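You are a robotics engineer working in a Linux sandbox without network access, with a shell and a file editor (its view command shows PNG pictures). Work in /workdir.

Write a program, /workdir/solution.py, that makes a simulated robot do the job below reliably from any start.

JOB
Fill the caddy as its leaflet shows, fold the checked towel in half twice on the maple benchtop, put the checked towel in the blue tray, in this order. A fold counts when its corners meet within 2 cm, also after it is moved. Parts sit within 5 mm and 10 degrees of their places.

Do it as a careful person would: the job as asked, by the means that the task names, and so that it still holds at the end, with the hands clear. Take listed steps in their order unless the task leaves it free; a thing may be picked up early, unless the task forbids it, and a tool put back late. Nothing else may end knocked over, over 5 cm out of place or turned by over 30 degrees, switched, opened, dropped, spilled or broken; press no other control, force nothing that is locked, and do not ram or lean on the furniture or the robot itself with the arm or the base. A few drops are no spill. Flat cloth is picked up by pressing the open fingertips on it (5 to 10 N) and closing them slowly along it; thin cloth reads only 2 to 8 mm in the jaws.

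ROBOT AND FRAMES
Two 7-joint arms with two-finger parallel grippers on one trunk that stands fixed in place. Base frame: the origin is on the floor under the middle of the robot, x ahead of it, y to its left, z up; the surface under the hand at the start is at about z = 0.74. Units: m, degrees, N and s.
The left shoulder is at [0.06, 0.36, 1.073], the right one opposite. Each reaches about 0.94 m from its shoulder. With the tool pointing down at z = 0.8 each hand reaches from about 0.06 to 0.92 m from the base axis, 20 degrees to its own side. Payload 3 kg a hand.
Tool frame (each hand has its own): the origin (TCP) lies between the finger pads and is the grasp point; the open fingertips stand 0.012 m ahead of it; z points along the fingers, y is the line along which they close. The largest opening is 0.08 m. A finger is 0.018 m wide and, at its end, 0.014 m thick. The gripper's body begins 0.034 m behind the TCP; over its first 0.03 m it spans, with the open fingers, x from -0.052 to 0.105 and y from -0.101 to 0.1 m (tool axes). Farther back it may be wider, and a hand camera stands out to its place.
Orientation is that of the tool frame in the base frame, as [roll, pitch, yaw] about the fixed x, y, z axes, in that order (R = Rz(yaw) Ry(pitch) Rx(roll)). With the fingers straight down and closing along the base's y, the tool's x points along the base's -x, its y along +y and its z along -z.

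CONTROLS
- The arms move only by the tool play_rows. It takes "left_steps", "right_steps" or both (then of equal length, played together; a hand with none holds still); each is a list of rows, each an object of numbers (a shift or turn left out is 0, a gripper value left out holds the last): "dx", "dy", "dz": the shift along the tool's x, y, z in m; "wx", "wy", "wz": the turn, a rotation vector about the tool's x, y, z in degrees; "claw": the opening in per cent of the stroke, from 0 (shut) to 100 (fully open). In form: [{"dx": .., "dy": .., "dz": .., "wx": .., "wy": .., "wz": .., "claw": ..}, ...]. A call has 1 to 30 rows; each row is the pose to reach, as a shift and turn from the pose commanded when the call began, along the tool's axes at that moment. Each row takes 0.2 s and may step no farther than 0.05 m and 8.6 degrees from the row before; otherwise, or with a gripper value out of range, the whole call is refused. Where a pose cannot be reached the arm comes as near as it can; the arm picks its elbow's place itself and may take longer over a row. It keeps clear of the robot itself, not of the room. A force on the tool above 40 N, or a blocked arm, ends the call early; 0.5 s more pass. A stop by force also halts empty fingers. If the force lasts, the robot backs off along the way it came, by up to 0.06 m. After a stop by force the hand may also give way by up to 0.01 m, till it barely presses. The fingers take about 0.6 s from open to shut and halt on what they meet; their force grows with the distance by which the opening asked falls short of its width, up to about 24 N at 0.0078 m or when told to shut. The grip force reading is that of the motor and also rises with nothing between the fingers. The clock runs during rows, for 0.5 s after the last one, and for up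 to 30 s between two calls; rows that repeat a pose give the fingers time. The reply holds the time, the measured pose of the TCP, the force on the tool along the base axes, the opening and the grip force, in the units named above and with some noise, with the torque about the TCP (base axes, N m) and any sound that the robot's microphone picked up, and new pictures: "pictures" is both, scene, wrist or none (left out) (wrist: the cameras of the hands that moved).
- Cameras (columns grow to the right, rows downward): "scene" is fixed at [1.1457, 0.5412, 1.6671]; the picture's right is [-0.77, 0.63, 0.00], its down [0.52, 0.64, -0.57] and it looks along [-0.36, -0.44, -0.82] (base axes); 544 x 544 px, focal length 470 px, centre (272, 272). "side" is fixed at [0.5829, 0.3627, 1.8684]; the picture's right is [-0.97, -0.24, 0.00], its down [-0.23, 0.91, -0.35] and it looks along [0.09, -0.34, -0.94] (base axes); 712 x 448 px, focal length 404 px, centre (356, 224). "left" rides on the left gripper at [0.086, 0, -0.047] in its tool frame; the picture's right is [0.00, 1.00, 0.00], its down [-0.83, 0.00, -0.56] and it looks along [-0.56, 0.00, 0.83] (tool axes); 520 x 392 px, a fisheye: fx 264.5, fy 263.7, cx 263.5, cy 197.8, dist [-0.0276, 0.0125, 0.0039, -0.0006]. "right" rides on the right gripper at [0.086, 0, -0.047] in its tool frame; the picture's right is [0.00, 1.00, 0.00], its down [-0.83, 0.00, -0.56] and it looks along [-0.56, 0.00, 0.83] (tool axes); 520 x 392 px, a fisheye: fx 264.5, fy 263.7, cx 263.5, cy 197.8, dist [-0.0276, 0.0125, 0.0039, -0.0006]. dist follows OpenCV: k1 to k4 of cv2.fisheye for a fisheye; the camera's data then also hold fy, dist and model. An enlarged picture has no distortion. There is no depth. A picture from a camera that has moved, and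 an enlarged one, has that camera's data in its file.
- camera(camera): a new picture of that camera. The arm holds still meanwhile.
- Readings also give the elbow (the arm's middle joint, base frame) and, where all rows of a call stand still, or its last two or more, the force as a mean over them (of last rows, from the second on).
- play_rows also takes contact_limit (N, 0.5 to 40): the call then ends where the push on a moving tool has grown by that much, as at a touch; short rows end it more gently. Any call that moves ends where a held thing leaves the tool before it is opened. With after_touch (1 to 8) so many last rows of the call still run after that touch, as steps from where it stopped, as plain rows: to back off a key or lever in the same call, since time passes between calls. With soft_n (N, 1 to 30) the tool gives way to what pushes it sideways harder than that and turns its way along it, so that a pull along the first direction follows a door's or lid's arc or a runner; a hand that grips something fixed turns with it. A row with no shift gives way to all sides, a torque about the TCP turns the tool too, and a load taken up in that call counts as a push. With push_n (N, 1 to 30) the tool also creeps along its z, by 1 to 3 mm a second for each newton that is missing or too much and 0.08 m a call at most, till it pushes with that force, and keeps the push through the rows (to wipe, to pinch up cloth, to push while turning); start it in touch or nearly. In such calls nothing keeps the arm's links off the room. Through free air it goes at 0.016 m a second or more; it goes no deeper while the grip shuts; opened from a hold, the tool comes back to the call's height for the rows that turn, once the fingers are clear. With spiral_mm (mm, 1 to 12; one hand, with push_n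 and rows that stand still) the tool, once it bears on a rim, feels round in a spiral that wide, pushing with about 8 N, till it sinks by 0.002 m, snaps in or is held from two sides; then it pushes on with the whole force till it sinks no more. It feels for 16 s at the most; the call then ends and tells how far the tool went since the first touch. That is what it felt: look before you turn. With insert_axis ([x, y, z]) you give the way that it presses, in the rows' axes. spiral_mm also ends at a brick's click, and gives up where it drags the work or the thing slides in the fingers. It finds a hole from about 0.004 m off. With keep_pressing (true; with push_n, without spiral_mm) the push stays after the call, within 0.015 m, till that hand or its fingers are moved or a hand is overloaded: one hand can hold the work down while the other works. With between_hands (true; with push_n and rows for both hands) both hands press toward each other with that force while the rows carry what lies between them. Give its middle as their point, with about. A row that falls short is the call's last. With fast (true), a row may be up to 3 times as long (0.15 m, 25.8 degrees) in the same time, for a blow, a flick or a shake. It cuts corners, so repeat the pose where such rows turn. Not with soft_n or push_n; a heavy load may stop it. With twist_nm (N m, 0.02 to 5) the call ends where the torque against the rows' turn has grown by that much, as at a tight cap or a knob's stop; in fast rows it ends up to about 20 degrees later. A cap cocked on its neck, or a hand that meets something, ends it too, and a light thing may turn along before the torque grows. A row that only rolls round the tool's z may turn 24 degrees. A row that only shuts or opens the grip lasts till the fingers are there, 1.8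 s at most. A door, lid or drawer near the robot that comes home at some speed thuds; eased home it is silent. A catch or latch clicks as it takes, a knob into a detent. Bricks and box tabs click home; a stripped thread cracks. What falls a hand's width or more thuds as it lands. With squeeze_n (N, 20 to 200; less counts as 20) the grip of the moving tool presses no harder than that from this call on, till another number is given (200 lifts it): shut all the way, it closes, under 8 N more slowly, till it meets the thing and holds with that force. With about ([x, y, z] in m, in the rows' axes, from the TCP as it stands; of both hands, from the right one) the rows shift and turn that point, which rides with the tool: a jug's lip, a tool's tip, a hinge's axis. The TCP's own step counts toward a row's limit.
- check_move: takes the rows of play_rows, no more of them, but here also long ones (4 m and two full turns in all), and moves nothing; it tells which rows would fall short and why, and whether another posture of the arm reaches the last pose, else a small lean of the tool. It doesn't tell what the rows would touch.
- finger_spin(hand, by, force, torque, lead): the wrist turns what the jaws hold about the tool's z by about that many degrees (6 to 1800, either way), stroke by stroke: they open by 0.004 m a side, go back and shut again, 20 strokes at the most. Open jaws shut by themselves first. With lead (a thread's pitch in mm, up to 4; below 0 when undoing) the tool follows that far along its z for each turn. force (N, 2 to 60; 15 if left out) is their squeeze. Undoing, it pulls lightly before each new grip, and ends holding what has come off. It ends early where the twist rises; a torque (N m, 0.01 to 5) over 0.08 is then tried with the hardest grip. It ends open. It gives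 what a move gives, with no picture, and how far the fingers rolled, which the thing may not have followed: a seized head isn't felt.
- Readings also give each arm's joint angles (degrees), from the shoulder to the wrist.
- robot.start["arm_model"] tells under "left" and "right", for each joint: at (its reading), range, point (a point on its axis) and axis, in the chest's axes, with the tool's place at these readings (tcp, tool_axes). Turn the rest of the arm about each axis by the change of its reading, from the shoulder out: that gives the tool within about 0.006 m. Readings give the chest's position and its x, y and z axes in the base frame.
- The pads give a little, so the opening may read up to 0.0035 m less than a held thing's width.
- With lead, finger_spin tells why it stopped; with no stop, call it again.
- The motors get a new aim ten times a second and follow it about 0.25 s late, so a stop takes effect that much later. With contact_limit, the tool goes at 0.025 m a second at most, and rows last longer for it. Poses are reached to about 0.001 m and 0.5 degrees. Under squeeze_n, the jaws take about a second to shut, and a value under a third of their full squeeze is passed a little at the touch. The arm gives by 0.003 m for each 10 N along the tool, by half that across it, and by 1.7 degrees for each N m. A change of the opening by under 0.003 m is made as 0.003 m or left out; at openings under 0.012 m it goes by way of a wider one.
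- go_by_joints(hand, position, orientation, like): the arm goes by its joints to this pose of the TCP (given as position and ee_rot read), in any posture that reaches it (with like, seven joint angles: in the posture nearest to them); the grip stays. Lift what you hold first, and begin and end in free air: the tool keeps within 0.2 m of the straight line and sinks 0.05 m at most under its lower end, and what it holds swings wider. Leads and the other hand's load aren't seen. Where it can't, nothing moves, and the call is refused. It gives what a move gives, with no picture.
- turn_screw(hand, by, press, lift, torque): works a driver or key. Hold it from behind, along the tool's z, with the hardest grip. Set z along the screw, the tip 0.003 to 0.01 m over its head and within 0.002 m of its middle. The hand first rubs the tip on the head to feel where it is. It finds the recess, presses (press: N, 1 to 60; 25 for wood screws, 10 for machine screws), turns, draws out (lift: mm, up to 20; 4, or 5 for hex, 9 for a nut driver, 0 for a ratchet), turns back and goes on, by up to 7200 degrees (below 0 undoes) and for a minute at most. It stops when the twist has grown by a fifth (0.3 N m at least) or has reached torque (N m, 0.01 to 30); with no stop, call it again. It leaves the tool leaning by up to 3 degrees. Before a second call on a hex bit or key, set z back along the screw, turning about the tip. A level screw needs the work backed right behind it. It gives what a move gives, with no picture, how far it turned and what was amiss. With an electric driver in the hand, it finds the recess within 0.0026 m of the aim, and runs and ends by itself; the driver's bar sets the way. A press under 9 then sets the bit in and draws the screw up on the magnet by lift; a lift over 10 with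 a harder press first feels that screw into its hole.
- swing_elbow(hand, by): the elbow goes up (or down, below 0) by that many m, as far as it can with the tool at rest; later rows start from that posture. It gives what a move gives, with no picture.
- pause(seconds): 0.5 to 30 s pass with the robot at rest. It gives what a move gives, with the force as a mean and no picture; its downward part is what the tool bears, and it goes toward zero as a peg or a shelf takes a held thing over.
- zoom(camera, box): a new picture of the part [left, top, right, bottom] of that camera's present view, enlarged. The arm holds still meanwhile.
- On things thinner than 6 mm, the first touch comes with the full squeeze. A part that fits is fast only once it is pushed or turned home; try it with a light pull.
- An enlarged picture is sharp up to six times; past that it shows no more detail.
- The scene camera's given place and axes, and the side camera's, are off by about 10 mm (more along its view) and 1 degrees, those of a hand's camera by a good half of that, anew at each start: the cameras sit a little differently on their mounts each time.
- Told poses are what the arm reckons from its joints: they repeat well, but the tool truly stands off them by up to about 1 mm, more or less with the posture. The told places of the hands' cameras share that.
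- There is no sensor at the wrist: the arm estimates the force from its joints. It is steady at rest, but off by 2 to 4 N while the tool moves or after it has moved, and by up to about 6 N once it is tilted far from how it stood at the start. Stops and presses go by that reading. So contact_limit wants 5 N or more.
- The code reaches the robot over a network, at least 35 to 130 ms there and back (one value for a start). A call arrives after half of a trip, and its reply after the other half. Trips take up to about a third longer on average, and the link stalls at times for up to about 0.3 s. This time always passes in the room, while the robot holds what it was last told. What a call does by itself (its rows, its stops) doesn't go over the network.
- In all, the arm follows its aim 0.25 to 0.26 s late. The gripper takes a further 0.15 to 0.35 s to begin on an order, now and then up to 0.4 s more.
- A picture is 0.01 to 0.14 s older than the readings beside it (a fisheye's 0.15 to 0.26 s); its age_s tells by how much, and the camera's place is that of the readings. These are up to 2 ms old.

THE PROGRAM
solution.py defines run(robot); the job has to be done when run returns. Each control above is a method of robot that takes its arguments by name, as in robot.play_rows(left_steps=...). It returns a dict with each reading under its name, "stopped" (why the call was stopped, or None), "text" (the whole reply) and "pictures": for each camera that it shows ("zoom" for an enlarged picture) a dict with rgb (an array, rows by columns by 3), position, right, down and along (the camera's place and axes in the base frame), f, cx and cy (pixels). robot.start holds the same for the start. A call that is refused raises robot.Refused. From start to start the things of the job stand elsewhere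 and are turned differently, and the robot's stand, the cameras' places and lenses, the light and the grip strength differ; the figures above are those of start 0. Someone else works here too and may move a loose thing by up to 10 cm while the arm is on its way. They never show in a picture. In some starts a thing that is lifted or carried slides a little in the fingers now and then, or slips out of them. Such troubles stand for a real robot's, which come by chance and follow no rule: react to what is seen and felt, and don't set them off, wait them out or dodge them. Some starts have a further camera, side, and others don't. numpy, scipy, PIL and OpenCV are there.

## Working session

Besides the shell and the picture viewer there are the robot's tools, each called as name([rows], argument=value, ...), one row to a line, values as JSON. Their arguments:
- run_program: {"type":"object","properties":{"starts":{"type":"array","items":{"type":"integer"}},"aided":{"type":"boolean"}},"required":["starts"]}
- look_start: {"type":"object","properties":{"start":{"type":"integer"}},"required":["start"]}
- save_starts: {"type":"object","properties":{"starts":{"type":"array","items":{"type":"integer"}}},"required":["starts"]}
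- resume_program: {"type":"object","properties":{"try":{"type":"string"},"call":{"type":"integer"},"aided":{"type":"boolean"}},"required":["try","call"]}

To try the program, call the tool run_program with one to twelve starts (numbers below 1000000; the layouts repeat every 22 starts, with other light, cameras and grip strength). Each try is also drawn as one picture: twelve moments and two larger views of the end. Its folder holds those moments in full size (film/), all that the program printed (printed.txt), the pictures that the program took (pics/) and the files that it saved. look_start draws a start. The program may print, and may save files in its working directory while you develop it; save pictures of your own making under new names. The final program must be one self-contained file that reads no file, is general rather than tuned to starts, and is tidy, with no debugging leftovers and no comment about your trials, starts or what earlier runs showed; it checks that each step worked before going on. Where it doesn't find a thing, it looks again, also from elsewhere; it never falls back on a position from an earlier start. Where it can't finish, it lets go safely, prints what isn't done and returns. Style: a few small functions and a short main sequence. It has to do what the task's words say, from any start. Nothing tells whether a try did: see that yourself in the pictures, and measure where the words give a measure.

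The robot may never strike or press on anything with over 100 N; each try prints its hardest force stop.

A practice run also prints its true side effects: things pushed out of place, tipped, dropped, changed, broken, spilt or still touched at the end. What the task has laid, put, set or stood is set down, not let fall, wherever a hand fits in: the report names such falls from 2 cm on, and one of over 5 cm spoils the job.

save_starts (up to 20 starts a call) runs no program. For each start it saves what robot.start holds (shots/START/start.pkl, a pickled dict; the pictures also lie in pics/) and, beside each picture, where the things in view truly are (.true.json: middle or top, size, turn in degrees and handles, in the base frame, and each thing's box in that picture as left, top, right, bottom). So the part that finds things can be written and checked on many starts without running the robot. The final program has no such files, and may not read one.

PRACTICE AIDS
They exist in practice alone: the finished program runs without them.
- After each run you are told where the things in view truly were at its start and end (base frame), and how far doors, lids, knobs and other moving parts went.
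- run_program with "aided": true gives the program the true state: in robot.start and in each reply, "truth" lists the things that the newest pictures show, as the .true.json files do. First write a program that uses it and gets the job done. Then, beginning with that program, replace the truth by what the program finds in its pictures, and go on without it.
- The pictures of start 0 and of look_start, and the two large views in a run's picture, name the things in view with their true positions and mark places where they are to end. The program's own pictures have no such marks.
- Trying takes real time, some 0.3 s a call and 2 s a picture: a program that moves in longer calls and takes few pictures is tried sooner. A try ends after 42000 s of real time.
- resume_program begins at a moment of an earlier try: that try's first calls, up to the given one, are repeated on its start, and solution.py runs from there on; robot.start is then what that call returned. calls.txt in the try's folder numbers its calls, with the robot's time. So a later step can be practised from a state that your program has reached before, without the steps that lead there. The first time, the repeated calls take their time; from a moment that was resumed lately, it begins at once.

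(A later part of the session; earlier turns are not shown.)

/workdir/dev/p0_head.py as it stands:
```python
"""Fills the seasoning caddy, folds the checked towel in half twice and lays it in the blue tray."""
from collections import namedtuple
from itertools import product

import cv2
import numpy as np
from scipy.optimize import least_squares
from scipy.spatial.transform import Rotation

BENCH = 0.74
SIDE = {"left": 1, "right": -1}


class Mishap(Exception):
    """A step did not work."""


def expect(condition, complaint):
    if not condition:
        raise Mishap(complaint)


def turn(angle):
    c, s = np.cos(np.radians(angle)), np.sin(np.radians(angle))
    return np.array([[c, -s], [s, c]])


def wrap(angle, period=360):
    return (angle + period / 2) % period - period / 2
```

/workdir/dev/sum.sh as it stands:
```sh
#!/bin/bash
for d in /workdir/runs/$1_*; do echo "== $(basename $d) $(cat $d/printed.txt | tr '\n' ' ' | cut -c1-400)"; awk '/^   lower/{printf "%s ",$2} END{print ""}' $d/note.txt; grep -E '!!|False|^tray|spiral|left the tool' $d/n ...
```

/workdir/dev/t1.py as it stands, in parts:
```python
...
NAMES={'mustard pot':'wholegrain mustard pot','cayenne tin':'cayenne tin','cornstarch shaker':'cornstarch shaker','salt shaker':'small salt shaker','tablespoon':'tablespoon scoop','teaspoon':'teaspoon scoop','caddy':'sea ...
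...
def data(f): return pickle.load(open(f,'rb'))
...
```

```bash
cd /workdir; dev/sum.sh 045 | grep -v 'missed the' | cut -c1-220; grep -n -A22 'plan_move tablespoon' runs/045_start0/note.txt | head -44 | grep -v 'locate [cms]' | cut -c1-200; grep -E 'tablespoon|teaspoon' runs/045_start1/note.txt | cut -c1-200;  python - <<'EOF'
exec(open('dev/t1.py').read())
D=data('runs/045_start0/data.pkl')
ims=[]
for i,d in enumerate(D[20:42]):
    t=d['truth']['tablespoon scoop']
    if d['tag']=='confirm': print(i+20,d['n'],d['who'][1],t['centre'],t['yaw'],t['tilt'],t['foot_top_z']); ims.append(d['view']['rgb'][...,::-1])
cv2.imwrite('view/m.png',np.hstack(ims[-5:-2]))
EOF
```

```text
-0.4 20.4 4.7 0.9 5.5 -0.1 5.0 0.1 9.4 0.2 0.0 0.4 0.3 -0.1 0.3 0.0 0.4 0.4 -0.5 0.3 0.2 0.4 -0.2 
75 151.0 ['carry', 'move_part'] stopped in row 8 (right hand): the held thing left the tool; the commanded pose is now the measured one 
tray err [1.3, 0.7, 0.0] -0.6 0 [ -1.104  -5.036   1.163 -11.909   2.515   0.753] [-5.604  0.9    5.99  -0.061  3.02  -6.731]
surveys: 14
== 045_start1 real 308 sim 249.2 
-0.2 20.1 4.7 0.1 4.7 0.4 5.4 -0.2 4.7 -0.4 9.2 -0.5 7.3 
tray err [2.2, -2.9, 0.0] -0.7 0 [ 0.173 -1.906 -8.211  1.592  1.565 18.465] [ 1.277 -3.616  3.614 -3.84   5.267  3.637]
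surveys: 2
== 045_start2 real 307 sim 243.0 
-0.1 4.7 -0.2 21.0 4.8 -0.1 21.2 4.7 0.5 5.2 0.0 7.7 -0.4 6.2 
tray err [0.6, 0.9, 0.0] -0.4 0 [ 2.609 -4.02  -3.923 -2.261 -2.86  10.343] [ 4.189  1.183 -0.703  2.173  0.729 -8.147]
surveys: 2
== 045_start3 real 289 sim 239.3 
-0.9 9.2 -0.9 4.2 0.0 5.5 -0.1 6.2 0.0 9.0 -0.2 6.7 
tray err [1.0, -0.4, 0.0] -0.5 0 [ 7.156  4.488 -6.111 -6.499 -3.109  5.926] [  0.315   2.501 -14.085  13.105  -1.035   4.8  ]
surveys: 2
== 045_start5 Looking again: the tablespoon is not where it should be. real 320 sim 266.0 
0.7 5.7 0.0 5.1 0.0 20.6 5.1 -0.3 5.3 0.1 5.4 -0.6 9.4 
   !! confirm the tablespoon is not where it should be
tray err [0.1, 1.1, 0.0] -0.2 0 [-1.671  2.053 -3.591  2.682  0.727 17.139] [  3.444   2.304 -10.77    0.326  -6.273  -2.156]
surveys: 3
== 045_start7 real 311 sim 251.5 
-0.3 5.0 -0.2 5.0 0.4 5.4 0.4 5.4 -0.3 10.4 -0.4 7.0 
tray err [0.5, -0.3, 0.0] -0.4 0 [ -0.314  -2.807 -15.498  -5.96   -0.328   2.292] [  2.948   2.284 -16.083  -1.262   3.729   9.944]
surveys: 2
61:   plan_move tablespoon [  0.593  -0.327   0.764 106.298   0.     20.   ] [ 0.821 -0.29   0.77  84.293  0.    20.   ]
62-70 look 20 right ['confirm', 'pick_up']
63-   confirm tablespoon 0.86 [ 0.3  0.   0.  -0.2] err [0.3, -0.4, 0.0] 0.1 0
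64-72 look 21 right ['confirm', 'pick_up']
65-   confirm tablespoon 0.73 [-1.   0.5  0.  -0.9] err [-0.7, 0.1, 0.0] -0.8 0
66-   lower 0.2 0.0281
67-75 151.0 ['carry', 'move_part'] stopped in row 8 (right hand): the held thing left the tool; the commanded pose is now the measured one 
68-81 look 22 right ['overlook', 'fill_caddy']
69-83 look 23 right ['overlook', 'fill_caddy']
70-85 look 24 right ['overlook', 'fill_caddy']
71-87 look 25 right ['overlook', 'fill_caddy']
77-   locate tablespoon True [  0.558  -0.387   0.    296.542   0.      0.   ] 0.56 err [2.8, 1.1, 0.0] 7.5 180
78-   locate teaspoon True [  0.576  -0.168   0.    286.69    0.      0.   ] 0.71 err [0.5, -0.3, 0.0] 0.7 0
79:   plan_move tablespoon [  0.56   -0.391   0.764 116.542   0.     20.   ] [ 0.821 -0.289  0.77  84.487  0.    20.   ]
80-89 look 26 right ['confirm', 'pick_up']
81-   confirm tablespoon 0.67 [-3.3 -1.   0.  -8.4] err [-0.4, 0.1, 0.0] -0.8 180
82-91 look 27 right ['confirm', 'pick_up']
83-   confirm tablespoon 0.72 [-0.4  0.5  0.   0.5] err [-0.8, 0.6, 0.0] -0.3 180
84-   lower 0.0 0.0277
85-98 look 28 right ['overlook', 'fill_caddy']
86-100 look 29 right ['overlook', 'fill_caddy']
87-102 look 30 right ['overlook', 'fill_caddy']
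88-104 look 31 right ['overlook', 'fill_caddy']
94-   locate tablespoon True [  0.557  -0.387   0.    294.46    0.      0.   ] 0.53 err [2.4, 1.2, 0.0] 5.5 180
95-   locate teaspoon True [  0.577  -0.168   0.    286.898   0.      0.   ] 0.72 err [0.5, 0.1, 0.0] 0.9 0
96:   plan_move tablespoon [  0.559  -0.391   0.764 114.46    0.     20.   ] [ 0.821 -0.289  0.77  84.503  0.    20.   ]
97-106 look 32 right ['confirm', 'pick_up']
98-   confirm tablespoon 0.68 [-1.7 -1.1  0.  -4.6] err [0.6, 0.1, 0.0] 0.8 180
99-108 look 33 right ['confirm', 'pick_up']
100-   confirm tablespoon 0.68 [-1.3  0.1  0.  -0.6] err [-0.7, 0.2, 0.0] 0.3 180
101-   lower 0.4 0.0281
102-115 look 34 right ['overlook', 'fill_caddy']
103-117 look 35 right ['overlook', 'fill_caddy']
104-119 look 36 right ['overlook', 'fill_caddy']
   locate tablespoon True [  0.625  -0.341   0.    284.86    0.      0.   ] 0.76 err [-1.3, -0.8, 0.0] 0.9 0
   locate teaspoon True [  0.615  -0.165   0.    274.799   0.      0.   ] 0.71 err [-0.6, -1.9, 0.0] -0.2 0
   plan_move tablespoon [  0.626  -0.346   0.764 -75.14    0.    -20.   ] [  0.791  -0.206   0.77  -84.599   0.    -20.   ]
   confirm tablespoon 0.85 [-0.5  0.7  0.  -0.7] err [-1.8, -0.0, 0.0] 0.2 0
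   confirm tablespoon 0.94 [ 0.6  0.5  0.  -0.1] err [-1.2, 0.4, 0.0] 0.0 0
   confirm tablespoon 0.62 [0.6 0.1 0.  0.4] err [-1.1, -0.7, 0.0] -0.2 0
   plan_move teaspoon [ 0.617 -0.19   0.76  94.799  0.    10.   ] [ 0.807 -0.353  0.766 95.454  0.    10.   ]
   confirm teaspoon 0.85 [-0.4 -0.6  0.   0.2] err [-1.0, -2.5, 0.0] 0.0 0
   confirm teaspoon 0.78 [-0.2  1.3  0.   0.4] err [-1.2, -1.2, 0.0] 0.4 0
   confirm teaspoon 0.72 [ 0.2 -0.7  0.  -3.6] err [-2.3, -1.2, -2.0] -0.3 15
   locate tablespoon True [  0.793  -0.202   0.006 275.876   0.      0.   ] 0.6 err [-0.9, -1.4, 0.0] -0.1 0
   locate teaspoon True [  0.803  -0.329   0.006 268.738   0.      0.   ] 0.51 err [-2.4, -2.3, -2.0] -3.3 15
20 70 pick_up [0.592, -0.322, 0.75] -74.0 0 [0.74, 0.76]
21 72 pick_up [0.592, -0.322, 0.75] -74.0 0 [0.74, 0.76]
26 89 pick_up [0.555, -0.388, 0.75] -71.0 180 [0.74, 0.76]
27 91 pick_up [0.555, -0.388, 0.75] -71.0 180 [0.74, 0.76]
32 106 pick_up [0.555, -0.388, 0.75] -71.0 180 [0.74, 0.76]
33 108 pick_up [0.555, -0.388, 0.75] -71.0 180 [0.74, 0.76]
38 123 pick_up [0.555, -0.388, 0.75] -71.0 180 [0.74, 0.76]
39 125 pick_up [0.555, -0.388, 0.75] -71.0 180 [0.74, 0.76]
```

View /workdir/view/m.png

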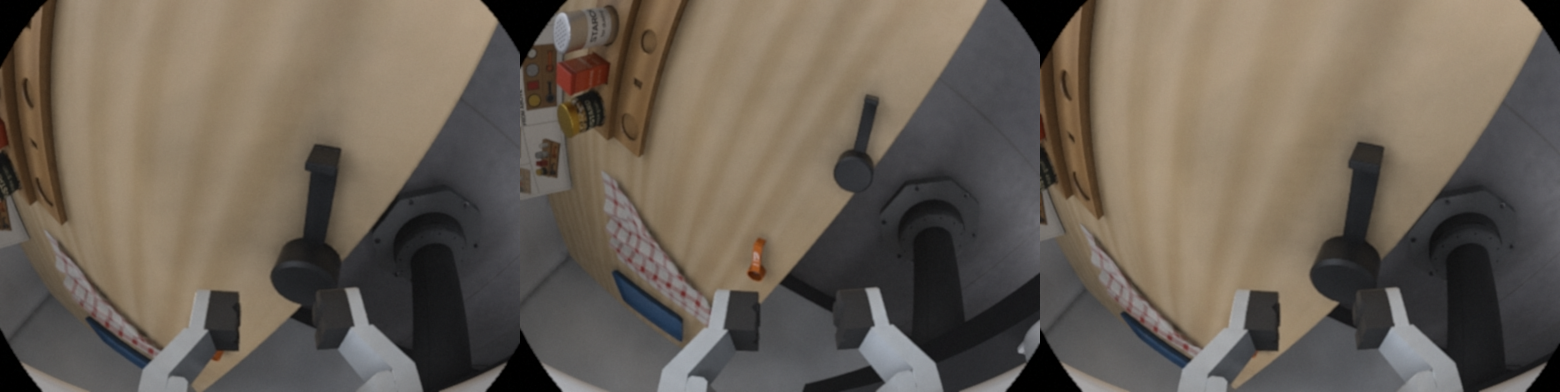

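```bash
cd /workdir
python - <<'EOF'
exec(open('dev/t1.py').read())
ims=[]
for f in sorted(glob.glob('runs/04[45]_*/data.pkl')):
    D=data(f); out=[]
    for i,d in enumerate(D):
        if d['who'][:2]==['confirm','move_part'] and D[i-1]['who'][1]=='pick_up' and d['width']<0.02:
            k=min(('tablespoon','teaspoon'),key=lambda k:np.linalg.norm(np.subtract(d['truth'][NAMES[k]]['centre'],d['pos'])))
            t=d['truth'][NAMES[k]]; e=(np.subtract(t['centre'],d['pos']))*1000; e[:2]=e[:2]@turn(t['yaw'])
            out.append(f"{k[:3]} roll {wrap(d['rot'][0]-180):.0f} tilt {t['tilt']} {e} w {d['width']} F {d['reading']['right_grip_force']} -> {D[i+1]['truth'][NAMES[k]]['tilt']}")
            if 'start1/' in f or 'start7' in f: ims.append(d['view']['rgb'][...,::-1])
    print(f[5:16],*out,sep=' | ')
cv2.imwrite('view/m.png',np.vstack([np.hstack(ims[:2]),np.hstack(ims[2:4])]))
EOF
```

```text
044_start10 | tab roll 15 tilt 1 [-16.3   1.7 -13.7] w 0.0112 F 31.0 -> 0 | tea roll 10 tilt 1 [-16.4   0.8 -11.3] w 0.011 F 30.6 -> 0
044_start19 | tab roll 20 tilt 6 [ -4.5   1.5 -14.7] w 0.0108 F 43.3 -> 0 | tea roll 10 tilt 1 [-15.    1.2 -11.4] w 0.011 F 42.8 -> 0
045_start0/
045_start1/ | tab roll -20 tilt 1 [ -5.3   2.1 -13.5] w 0.011 F 40.2 -> 0 | tea roll 10 tilt 16 [-27.6   2.8 -10.4] w 0.0108 F 40.2 -> 15
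045_start2/ | tab roll -20 tilt 2 [ -4.4   2.6 -13.4] w 0.011 F 43.8 -> 0 | tea roll 10 tilt 0 [-14.9   1.5 -11.4] w 0.011 F 44.3 -> 0
045_start3/ | tab roll -20 tilt 1 [ -5.3   1.6 -14.1] w 0.0108 F 44.1 -> 0 | tea roll 10 tilt 4 [-15.7   1.  -11.9] w 0.0108 F 43.5 -> 0
045_start5/ | tab roll 20 tilt 1 [ -4.2   1.4 -14.3] w 0.0112 F 29.0 -> 0 | tea roll -10 tilt 0 [-23.8   0.5 -11.3] w 0.0112 F 29.0 -> 0
045_start7/ | tab roll -20 tilt 1 [-25.2   1.9 -14.1] w 0.0112 F 28.5 -> 0 | tea roll 10 tilt 1 [-16.3   0.9 -11.4] w 0.0112 F 29.3 -> 0
```

View /workdir/view/m.png

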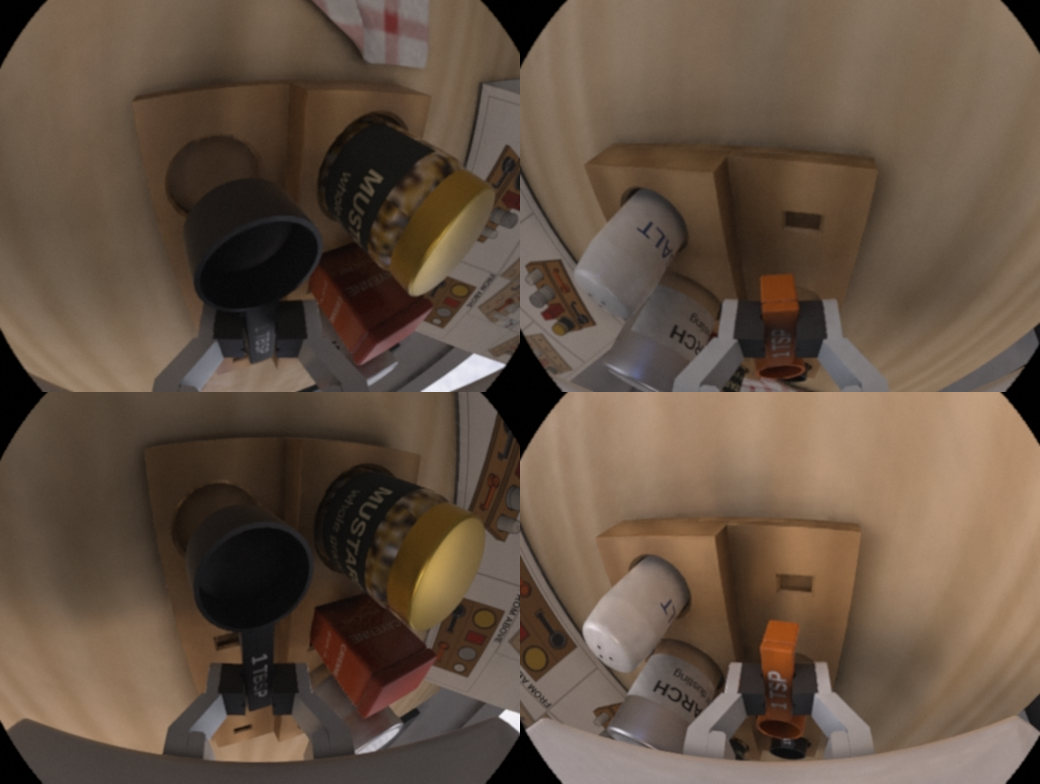

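```bash
cd /workdir; ls; ls dev
```

```text
dev
pics
runs
shots
solution.py
start0
view
base.py
cloth0.py
cloth1.py
cloth2.py
crop.py
dbg.py
dm.py
e1.py
e10.py
e11.py
e12.py
e13.py
e14.py
e15.py
e16.py
e17.py
e18.py
e19.py
e2.py
e20.py
e21.py
e22.py
e23.py
e24.py
e25.py
e26.py
e27.py
e28.py
e29.py
e3.py
e30.py
e31.py
e32.py
e33.py
e34.py
e35.py
e36.py
e4.py
e5.py
e6.py
e7.py
e8.py
e9.py
k2.py
kin.py
mk.sh
mont.py
mounts.pkl
ortho.py
ortho1.py
ortho2.py
p0_head.py
p1_arms.py
p2_see.py
p3_caddy.py
plan1.py
see.py
sum.sh
t1.py
t2.py
t3.py
t4.py
t5.py
x1.py
```

```bash
cd /workdir/dev; cat p0_head.py p1_arms.py
```

```text
"""Fills the seasoning caddy, folds the checked towel in half twice and lays it in the blue tray."""
from collections import namedtuple
from itertools import product

import cv2
import numpy as np
from scipy.optimize import least_squares
from scipy.spatial.transform import Rotation

BENCH = 0.74
SIDE = {"left": 1, "right": -1}


class Mishap(Exception):
    """A step did not work."""


def expect(condition, complaint):
    if not condition:
        raise Mishap(complaint)


def turn(angle):
    c, s = np.cos(np.radians(angle)), np.sin(np.radians(angle))
    return np.array([[c, -s], [s, c]])


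def wrap(angle, period=360):
    return (angle + period / 2) % period - period / 2


# The arms. A pose is x, y, z, yaw, pitch and roll; at zero angles the fingers point down, the camera is toward the robot.


def rotation(pose):
    return Rotation.from_euler("ZYX", np.asarray(pose, float)[..., 3:] + [180, 0, 180], degrees=True)


def raised(pose, height):
    return np.add(pose, [0, 0, height, 0, 0, 0])


def at_height(pose, z):
    return raised(pose, z - pose[2])


def within_turn(hand, yaw):
    """The same yaw, counted within the range that the hand's wrist can turn through."""
    return wrap(yaw + 45 * SIDE[hand]) - 45 * SIDE[hand]


def spare_reach(hand, pose):
    fingers = rotation(pose).apply([0, 0, 1])
    arm = np.asarray(pose)[..., :3] - 0.207 * fingers - [0.06, 0.36 * SIDE[hand], 1.073]
    return 0.712 - np.hypot((arm * fingers).sum(-1), np.linalg.norm(np.cross(arm, fingers), axis=-1) - 0.088)


def finger(opening, side):
    """Points on a finger, in the tool's frame."""
    outline = [(0, 0.012), (0.014, 0.012), (0.014, -0.004), (0.02, -0.013), (0.026, -0.022), (0.026, -0.034)]
    return np.array([[x, side * (opening / 2 + y), z] for x in (-0.01, 0, 0.01) for y, z in outline])


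def gripper(opening):
    """Points on the fingers, the gripper's body, its camera and the wrist, in the tool's frame."""
    body = [*product((-0.019, 0, 0.019), np.linspace(-0.1, 0.1, 17), [-0.034]),
            *product((-0.024, 0.024), np.linspace(-0.1, 0.1, 11), [-0.07]),
            *product((-0.055, -0.03), (-0.018, 0, 0.018), (-0.046, -0.083, -0.12, -0.16))]
    camera = [[x, y, z] for y in (-0.014, 0, 0.014) for x, z in ((0.098, -0.049), (0.077, -0.062), (0.111, -0.07))]
    return np.vstack([finger(opening, 1), finger(opening, -1), body, camera])


class Arms:
    def __init__(self, robot):
        self.robot, self.reading, self.aims = robot, robot.start, {}
        self.mounts = {hand: np.zeros(6) for hand in SIDE}

    def call(self, control, **arguments):
        try:
            reply = getattr(self.robot, control)(**arguments)
        except self.robot.Refused as refusal:
            raise Mishap(f"{control} was refused: {refusal}")
        self.reading = {**self.reading, **reply}
        return reply

    def pose(self, hand):
        roll, pitch, yaw = self.reading[hand + "_ee_rot"]
        pose = np.r_[self.reading[hand + "_position"], within_turn(hand, yaw - 180), pitch, wrap(roll - 180)]
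        aim = self.aims.get(hand, pose)
        return np.r_[pose[:3], aim[3:]] if (rotation(aim).inv() * rotation(pose)).magnitude() < 0.035 else pose

    def width(self, hand):
        return self.reading[hand + "_gripper_width"]

    def rows(self, hand, path, opening):
        back = Rotation.from_euler("xyz", self.reading[hand + "_ee_rot"], degrees=True).inv()
        steps = np.c_[back.apply(path[:, :3] - self.pose(hand)[:3]), (back * rotation(path)).as_rotvec(degrees=True)]
        self.aims[hand] = path[-1]
        claw = {} if opening is None else {"claw": float(opening / 0.0008)}
        return [dict(zip(("dx", "dy", "dz", "wx", "wy", "wz"), step), **claw) for step in steps.tolist()]

    def move(self, routes, step=0.04, opening=None, hold=0, **feel):
        """Takes the hands through their poses together. With a contact limit, tells whether they touched something."""
        routes = {hand: np.vstack([self.pose(hand), route]) for hand, route in routes.items()}
        legs = np.abs(np.diff(list(routes.values()), axis=1))
        counts = np.maximum(np.linalg.norm(legs[..., :3], axis=-1) / step, legs[..., 3:].sum(-1) / 7.5).max(0)
        times = np.concatenate([leg + np.linspace(0, 1, int(count) + 2)[1:] for leg, count in enumerate(counts)]
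                               + [[len(counts)] * hold])
        for first in range(0, len(times), 30):
            paths = {hand: np.transpose([np.interp(times[first:first + 30], range(len(route)), c) for c in route.T])
                     for hand, route in routes.items()}
            steps = {hand + "_steps": self.rows(hand, path, opening) for hand, path in paths.items()}
            stop = self.call("play_rows", **steps, **feel)["stopped"]
            if stop:
                expect(feel and "left the tool" not in stop, stop)
                return True
            for hand, path in paths.items():
                expect(np.linalg.norm(self.pose(hand)[:3] - path[-1, :3]) < 0.015, f"the {hand} hand fell short")
        return False

    def swing(self, hand, pose, posture):
        self.aims[hand] = np.array(pose, float)
        stop = self.call("go_by_joints", hand=hand, position=self.aims[hand][:3].tolist(), like=posture,
                         orientation=rotation(pose).as_euler("xyz", degrees=True).tolist())["stopped"]
        expect(not stop, stop)

    def park(self, hand):
        self.swing(hand, [0.5, 0.45 * SIDE[hand], 1.03, 0, 0, 0], [0, 0, 0, 125, 0, 58, 0])

    def grip(self, hands, opening):
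        self.call("play_rows", **{hand + "_steps": [{"claw": float(opening / 0.0008)}] * 2 for hand in hands})

    def look(self, hand):
        pose, picture = self.pose(hand), self.call("camera", camera=hand)["pictures"][hand]
        fingers = [np.vstack([finger(self.width(hand), side), [[0.012, side * 0.07, -0.06]]]) for side in (1, -1)]
        return View(picture, self.mounts[hand], [rotation(pose).apply(points) + pose[:3] for points in fingers])

    def overlook(self, hand, y):
        """Four views straight down on a part of the bench, from different places and with the camera turned."""
        views = []
        for x, yaw, pitch in ((0.7, -80, -30), (0.645, 0, -20), (0.695, 90, -30), (0.74, 170, -30)):
            self.move({hand: [[x, y, 0.98, -SIDE[hand] * yaw, pitch, 0]]}, opening=0.08, hold=2)
            views.append(self.look(hand))
        return views
```

```bash
cd /workdir/dev; cat p2_see.py
```

```text
# The things' shapes, given in mm. A spot is x, y, height above the bench, heading, tilt and twist.

Shape = namedtuple("Shape", "lines solid colour symmetry lettered", defaults=[False])
Find = namedtuple("Find", "spot quality")


def rectangle(length, width, z, x=0, y=0, corner=0):
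    angles = np.radians(np.arange(5, 360, 10))
    around = np.c_[np.cos(angles), np.sin(angles)]
    xy = np.sign(around) * [length / 2 - corner, width / 2 - corner] + corner * around + [x, y]
    return np.c_[xy, np.full(len(xy), z)] / 1000


def ring(diameter, z, x=0, y=0):
    return rectangle(diameter, diameter, z, x, y, diameter / 2)


def pot(sections, colour, symmetry=1):
    return Shape(sections[-1:], np.vstack(sections), colour, symmetry)


def scoop(length, bowl, height, colour):
    middle = (bowl - length) / 2
    lines = [ring(bowl - 3.5, height + 0.5, middle), rectangle(length - bowl, 13, height - 1.5, bowl / 2)]
    return Shape(lines, np.vstack([ring(bowl - 1, z, middle) for z in (0, height)]), colour, 360, True)


ANY = (-9, 9)
PALE = ((-0.1, 1), (-0.2, -0.08), (0.15, 0.3))
SHAPES = {
    "mustard pot": pot([ring(52, 0), ring(53.5, 56), ring(50.5, 76.5)], (ANY, (-0.15, 0.1), (-2, -0.27))),
    "cayenne tin": pot([rectangle(29, 42, 0), rectangle(29.6, 42, 78)], (ANY, (0.5, 2), (-0.2, 0.2)), 180),
    "cornstarch shaker": pot([ring(48, 0), ring(48, 86.5)], PALE),
    "salt shaker": pot([ring(33.5, 0), ring(34.4, 40), ring(28.7, 66)], PALE),
    "tablespoon": scoop(90, 37, 20, ((-3, -0.3), (-0.2, 0), (0.05, 0.4))),
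    "teaspoon": scoop(79, 26, 16, ((-3, 0.1), (0.25, 1.2), (-2, -0.1))),
    "caddy": Shape([rectangle(260, 76, 26, 0, 30), rectangle(260, 60, 12, 0, -38), ring(59, 26, -89.6, 30),
                    rectangle(36, 49.5, 26, -25.5, 30), ring(54.4, 26, 36.6, 30), ring(40.6, 26, 100.5, 30),
                    ring(40.4, 12, -90.3, -40), rectangle(11, 18.5, 12, -21.1, -40), ring(31, 12, 36.3, -40),
                    rectangle(11, 18.5, 12, 100.2, -40)], None, (ANY, (0.06, 0.2), (-0.2, -0.05)), 360),
    "tray": Shape([rectangle(275, 235, 20, corner=17)], None, (ANY, (-2, -0.35), (0.5, 2)), 180),
}


def placed(points, spot):
    return Rotation.from_euler("ZYZ", spot[3:], degrees=True).apply(points) + spot[:3] + [0, 0, BENCH]


def along(loop, gap=0.003):
    """Evenly spaced points on a closed line, each with a neighbour a little further on."""
    loop = np.vstack([loop, loop[0]])
    run = np.r_[0, np.cumsum(np.linalg.norm(np.diff(loop, axis=0), axis=1))]
    at = np.arange(gap / 2, run[-1], gap)
    return np.stack([np.transpose([np.interp(at + ahead, run, c) for c in loop.T]) for ahead in (0, 0.0005)], 1)


def field(x0, x1, y0, y1, cell):
    return np.stack(np.meshgrid(np.arange(x0, x1, cell), np.arange(y0, y1, cell), indexing="ij"), -1)


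def hull(points):
    return cv2.convexHull(points.astype(np.float32), clockwise=True, returnPoints=False)[:, 0]


# Seeing


class View:
    """A hand camera's picture. Its colours are brightness, redness and blueness against the bench's wood."""

    def __init__(self, picture, mount, fingers):
        self.picture, self.mount = picture, mount
        self.axes = np.array([picture[axis] for axis in ("right", "down", "along")])
        self.logs = cv2.GaussianBlur(np.log(picture["rgb"].astype(np.float32) + 10), (0, 0), 0.8)
        hidden = np.linalg.norm(field(0, self.logs.shape[0], 0, self.logs.shape[1], 1) - [picture["cy"], picture["cx"]], axis=-1)
        hidden = (hidden > picture["f"]).astype(np.uint8)
        for points in fingers:
            cv2.fillConvexPoly(hidden, cv2.convexHull(self.pixels(points).astype(np.int32)), 1)
        self.logs[cv2.dilate(hidden, np.ones((11, 11))) > 0] = np.nan
        self.wood = 0
        bench = self.chart(field(0.55, 1.02, -0.68, 0.68, 0.006), 0).reshape(-1, 3)
        bench = bench[bench[:, 1] > bench[:, 2] + 0.12]
        self.wood = np.median(bench, 0)
        for reach in (0.15, 0.1, 0.06):
            self.wood = np.median(bench[np.linalg.norm((bench - self.wood)[:, 1:], axis=1) < reach], 0)

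    def local(self, points):
        told = (points - self.picture["position"]) @ self.axes.T
        return (told - self.mount[:3]) @ Rotation.from_rotvec(self.mount[3:]).as_matrix()

    def pixels(self, points):
        lens, local = self.picture, self.local(points)
        across = np.linalg.norm(local[..., :2], axis=-1, keepdims=True) + 1e-9
        angle = np.minimum(np.arctan2(across, local[..., 2:]), 1.5)
        radius = angle * np.polyval(np.r_[lens["dist"][::-1], 1], angle ** 2)
        return local[..., :2] / across * radius * [lens["f"], lens["fy"]] + [lens["cx"], lens["cy"]]

    def sample(self, pixels):
        return cv2.remap(self.logs, pixels.astype(np.float32), None, cv2.INTER_LINEAR, borderValue=[np.nan] * 3)

    def chart(self, grid, height):
        """The colours on a level plane at that height above the bench."""
        red, green, blue = np.moveaxis(self.sample(self.pixels(np.insert(grid, 2, BENCH + height, -1))), -1, 0)
        return np.stack([green, red - green, blue - green], -1) - self.wood


def likeness(chart, colour):
    return np.exp(-(((chart - np.clip(chart, *np.transpose(colour))) / [0.2, 0.06, 0.06]) ** 2).sum(-1))


def clues(charts, colour):
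    """Where the charts have edges, by their doubled angle, and where they have the colour."""
    dx, dy = np.gradient(charts + charts[..., :1] * [0, 1, 1], axis=(1, 2))
    edge = np.stack([(dx ** 2 - dy ** 2).sum(-1), (2 * dx * dy).sum(-1)])
    layers = np.array([*edge / (np.hypot(*edge) + 0.01), likeness(charts, colour)], np.float32)
    layers = np.nansum(layers, 1) / np.maximum(np.isfinite(layers).sum(1), len(charts) / 2)
    return [cv2.GaussianBlur(layer, (0, 0), 0.8) for layer in layers.astype(np.float32)]


def stencil(lines, heading):
    """The clues that level lines, given in cells, leave at this heading."""
    half = int(max(np.linalg.norm(line[..., :2], axis=-1).max() for line in lines)) + 2
    kernel = np.zeros((3, 2 * half + 1, 2 * half + 1), np.float32)
    for line in lines:
        points = line[..., :2] @ turn(heading).T
        cells = np.round(points[:, 0] + half).astype(np.int32)
        normals = -np.exp(2j * np.angle((points[:, 1] - points[:, 0]) @ [1, 1j]))
        kernel[:2, cells[:, 0], cells[:, 1]] = normals.real, normals.imag
        cv2.fillPoly(kernel[2], [cells[:, ::-1].copy()], 1)
    kernel[2] *= sum(map(len, lines)) / kernel[2].sum()
    return kernel


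def level_lines(shape, stance):
    if not stance[1]:
        return [line + [0, 0, stance[0]] for line in shape.lines]
    solid = placed(shape.solid, np.r_[0, 0, 0, 0, stance[1:]])[:, :2]
    return [np.insert(solid[hull(solid)], 2, stance[0], 1)]


def search(shape, views, area, stance, count):
    """The spots in the area where the shape shows best, in a stance of height, tilt and twist."""
    cell, stride = (0.004, 4) if shape.solid is None else (0.002, 8)
    grid, levels, headings = field(*area, cell), {}, range(0, 360 if stance[1] else shape.symmetry, stride)
    for line in level_lines(shape, stance):
        levels.setdefault(line[0, 2], []).append(along(line, cell) / cell)
    seen = {z: clues(np.array([view.chart(grid, z) for view in views]), shape.colour) for z in levels}
    scores = np.array([sum(cv2.filter2D(layer, -1, kernel, borderType=cv2.BORDER_CONSTANT)
                           for z in levels for layer, kernel in zip(seen[z], stencil(levels[z], heading)))
                       for heading in headings])
    for _ in range(count):
        best, row, column = np.unravel_index(scores.argmax(), scores.shape)
        yield np.r_[grid[row, column], stance[0], headings[best], stance[1:]]
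        scores[:, np.linalg.norm(grid - grid[row, column], axis=-1) < 0.015] = -np.inf


def edges(shape, spot, view, reach):
    """Points of the shape's lines and outline, their normals in the picture, the edges seen by them, and their count."""
    loops = [] if spot[4] else list(shape.lines)
    if shape.solid is not None:
        local = view.local(placed(shape.solid, spot))
        loops.append(shape.solid[hull(local[:, :2] / local[:, 2:])])
    points = np.vstack([along(loop) for loop in loops])
    here, ahead = view.pixels(placed(points[:, 0], spot)), view.pixels(placed(points[:, 1], spot))
    normals = (ahead - here) @ turn(-90)
    normals /= np.linalg.norm(normals, axis=1, keepdims=True) + 1e-9
    scale = view.picture["f"] / np.linalg.norm(placed(points[:, 0], spot).mean(0) - view.picture["position"])
    shifts = np.linspace(-1, 1, 25)
    across = here[:, None] + (reach * scale + 1) * shifts[:, None] * normals[:, None]
    outward = view.sample(across + normals[:, None]) - view.sample(across - normals[:, None])
    contrast = np.linalg.norm(outward, axis=-1) * (outward[..., 2] > 0 if shape.lettered else 1)
    peaks = (contrast[:, 1:-1] > np.maximum(contrast[:, :-2], 0.09)) & (contrast[:, 1:-1] >= contrast[:, 2:])
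    merit = np.where(peaks, np.sqrt(contrast[:, 1:-1]) * (1.3 - shifts[1:-1] ** 2), 0)
    found, seen = peaks.any(1), across[np.arange(len(across)), merit.argmax(1) + 1]
    return points[found, 0], normals[found] / scale, seen[found], np.isfinite(contrast[:, 12]).sum()


def misses(matches, spot, views):
    return np.concatenate([((view.pixels(placed(points, spot)) - seen) * normals).sum(1)
                           for (points, normals, seen, _), view in zip(matches, views)])


def fit(shape, spot, views, free_height=False, reaches=(0.005, 0.003, 0.002, 0.0015)):
    """The spot refined on the edges in the views, and how well edges and colour bear it out, from 0 to 1."""
    units = np.array([1, 1, free_height, 1000 * (shape.symmetry > 1 or spot[4] > 0), 0, 0])
    for reach in reaches:
        matches = [edges(shape, spot, view, reach) for view in views]
        result = least_squares(lambda step: np.r_[0.3 * step, misses(matches, spot + step * units, views)],
                               np.zeros(6), loss="cauchy", f_scale=reach / 3, gtol=1e-12)
        spot = spot + result.x * units
    share = (np.abs(result.fun[6:]) < 0.0012).sum() / max(sum(match[3] for match in matches), 30)
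    line = along(level_lines(shape, spot[[2, 4, 5]])[0])[:, 0]
    inside = (line.mean(0) + np.multiply.outer([0.4, 0.8], line - line.mean(0)))[..., :2] @ turn(spot[3]).T + spot[:2]
    tint = np.array([likeness(view.chart(inside, line[0, 2]), shape.colour) for view in views])
    return Find(spot, share * min(2 * np.nansum(tint) / max(np.isfinite(tint).sum(), 20), 1))


def find(shape, views, area, stances=((0, 0, 0),), **options):
    return max((fit(shape, spot, views, **options) for stance in stances for spot in search(shape, views, area, stance, 3)),
               key=lambda found: found.quality)


def calibrate(shape, views, area):
    """Corrects the mount of the views' camera until they agree on one spot for the shape."""
    stances, reaches = [(-0.01, 0, 0), (0.01, 0, 0)], (0.008, 0.005, 0.003, 0.002)
    spots = [find(shape, [view], area, stances, free_height=True, reaches=reaches).spot for view in views]
    mount, units = views[0].mount, np.array([1, 1, 0, 1000, 0, 0])
    spot = spots[0] * [1, 1, 0, 1, 0, 0]
    for _ in range(3):
        turned = [np.r_[s[:3], spot[3] + wrap(s[3] - spot[3], shape.symmetry), 0, 0] for s in spots]
        matches = [edges(shape, s, view, 0.002) for s, view in zip(turned, views)]

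        def errors(values):
            mount[:] = values[:6]
            return np.r_[0.1 * values, misses(matches, spot + values[6:] * units, views)]

        result = least_squares(errors, np.r_[mount, np.zeros(6)], loss="soft_l1", f_scale=0.0005, gtol=1e-12)
        mount[:], spot = result.x[:6], spot + result.x[6:] * units
        spots = [spot] * len(views)
    return spot
```

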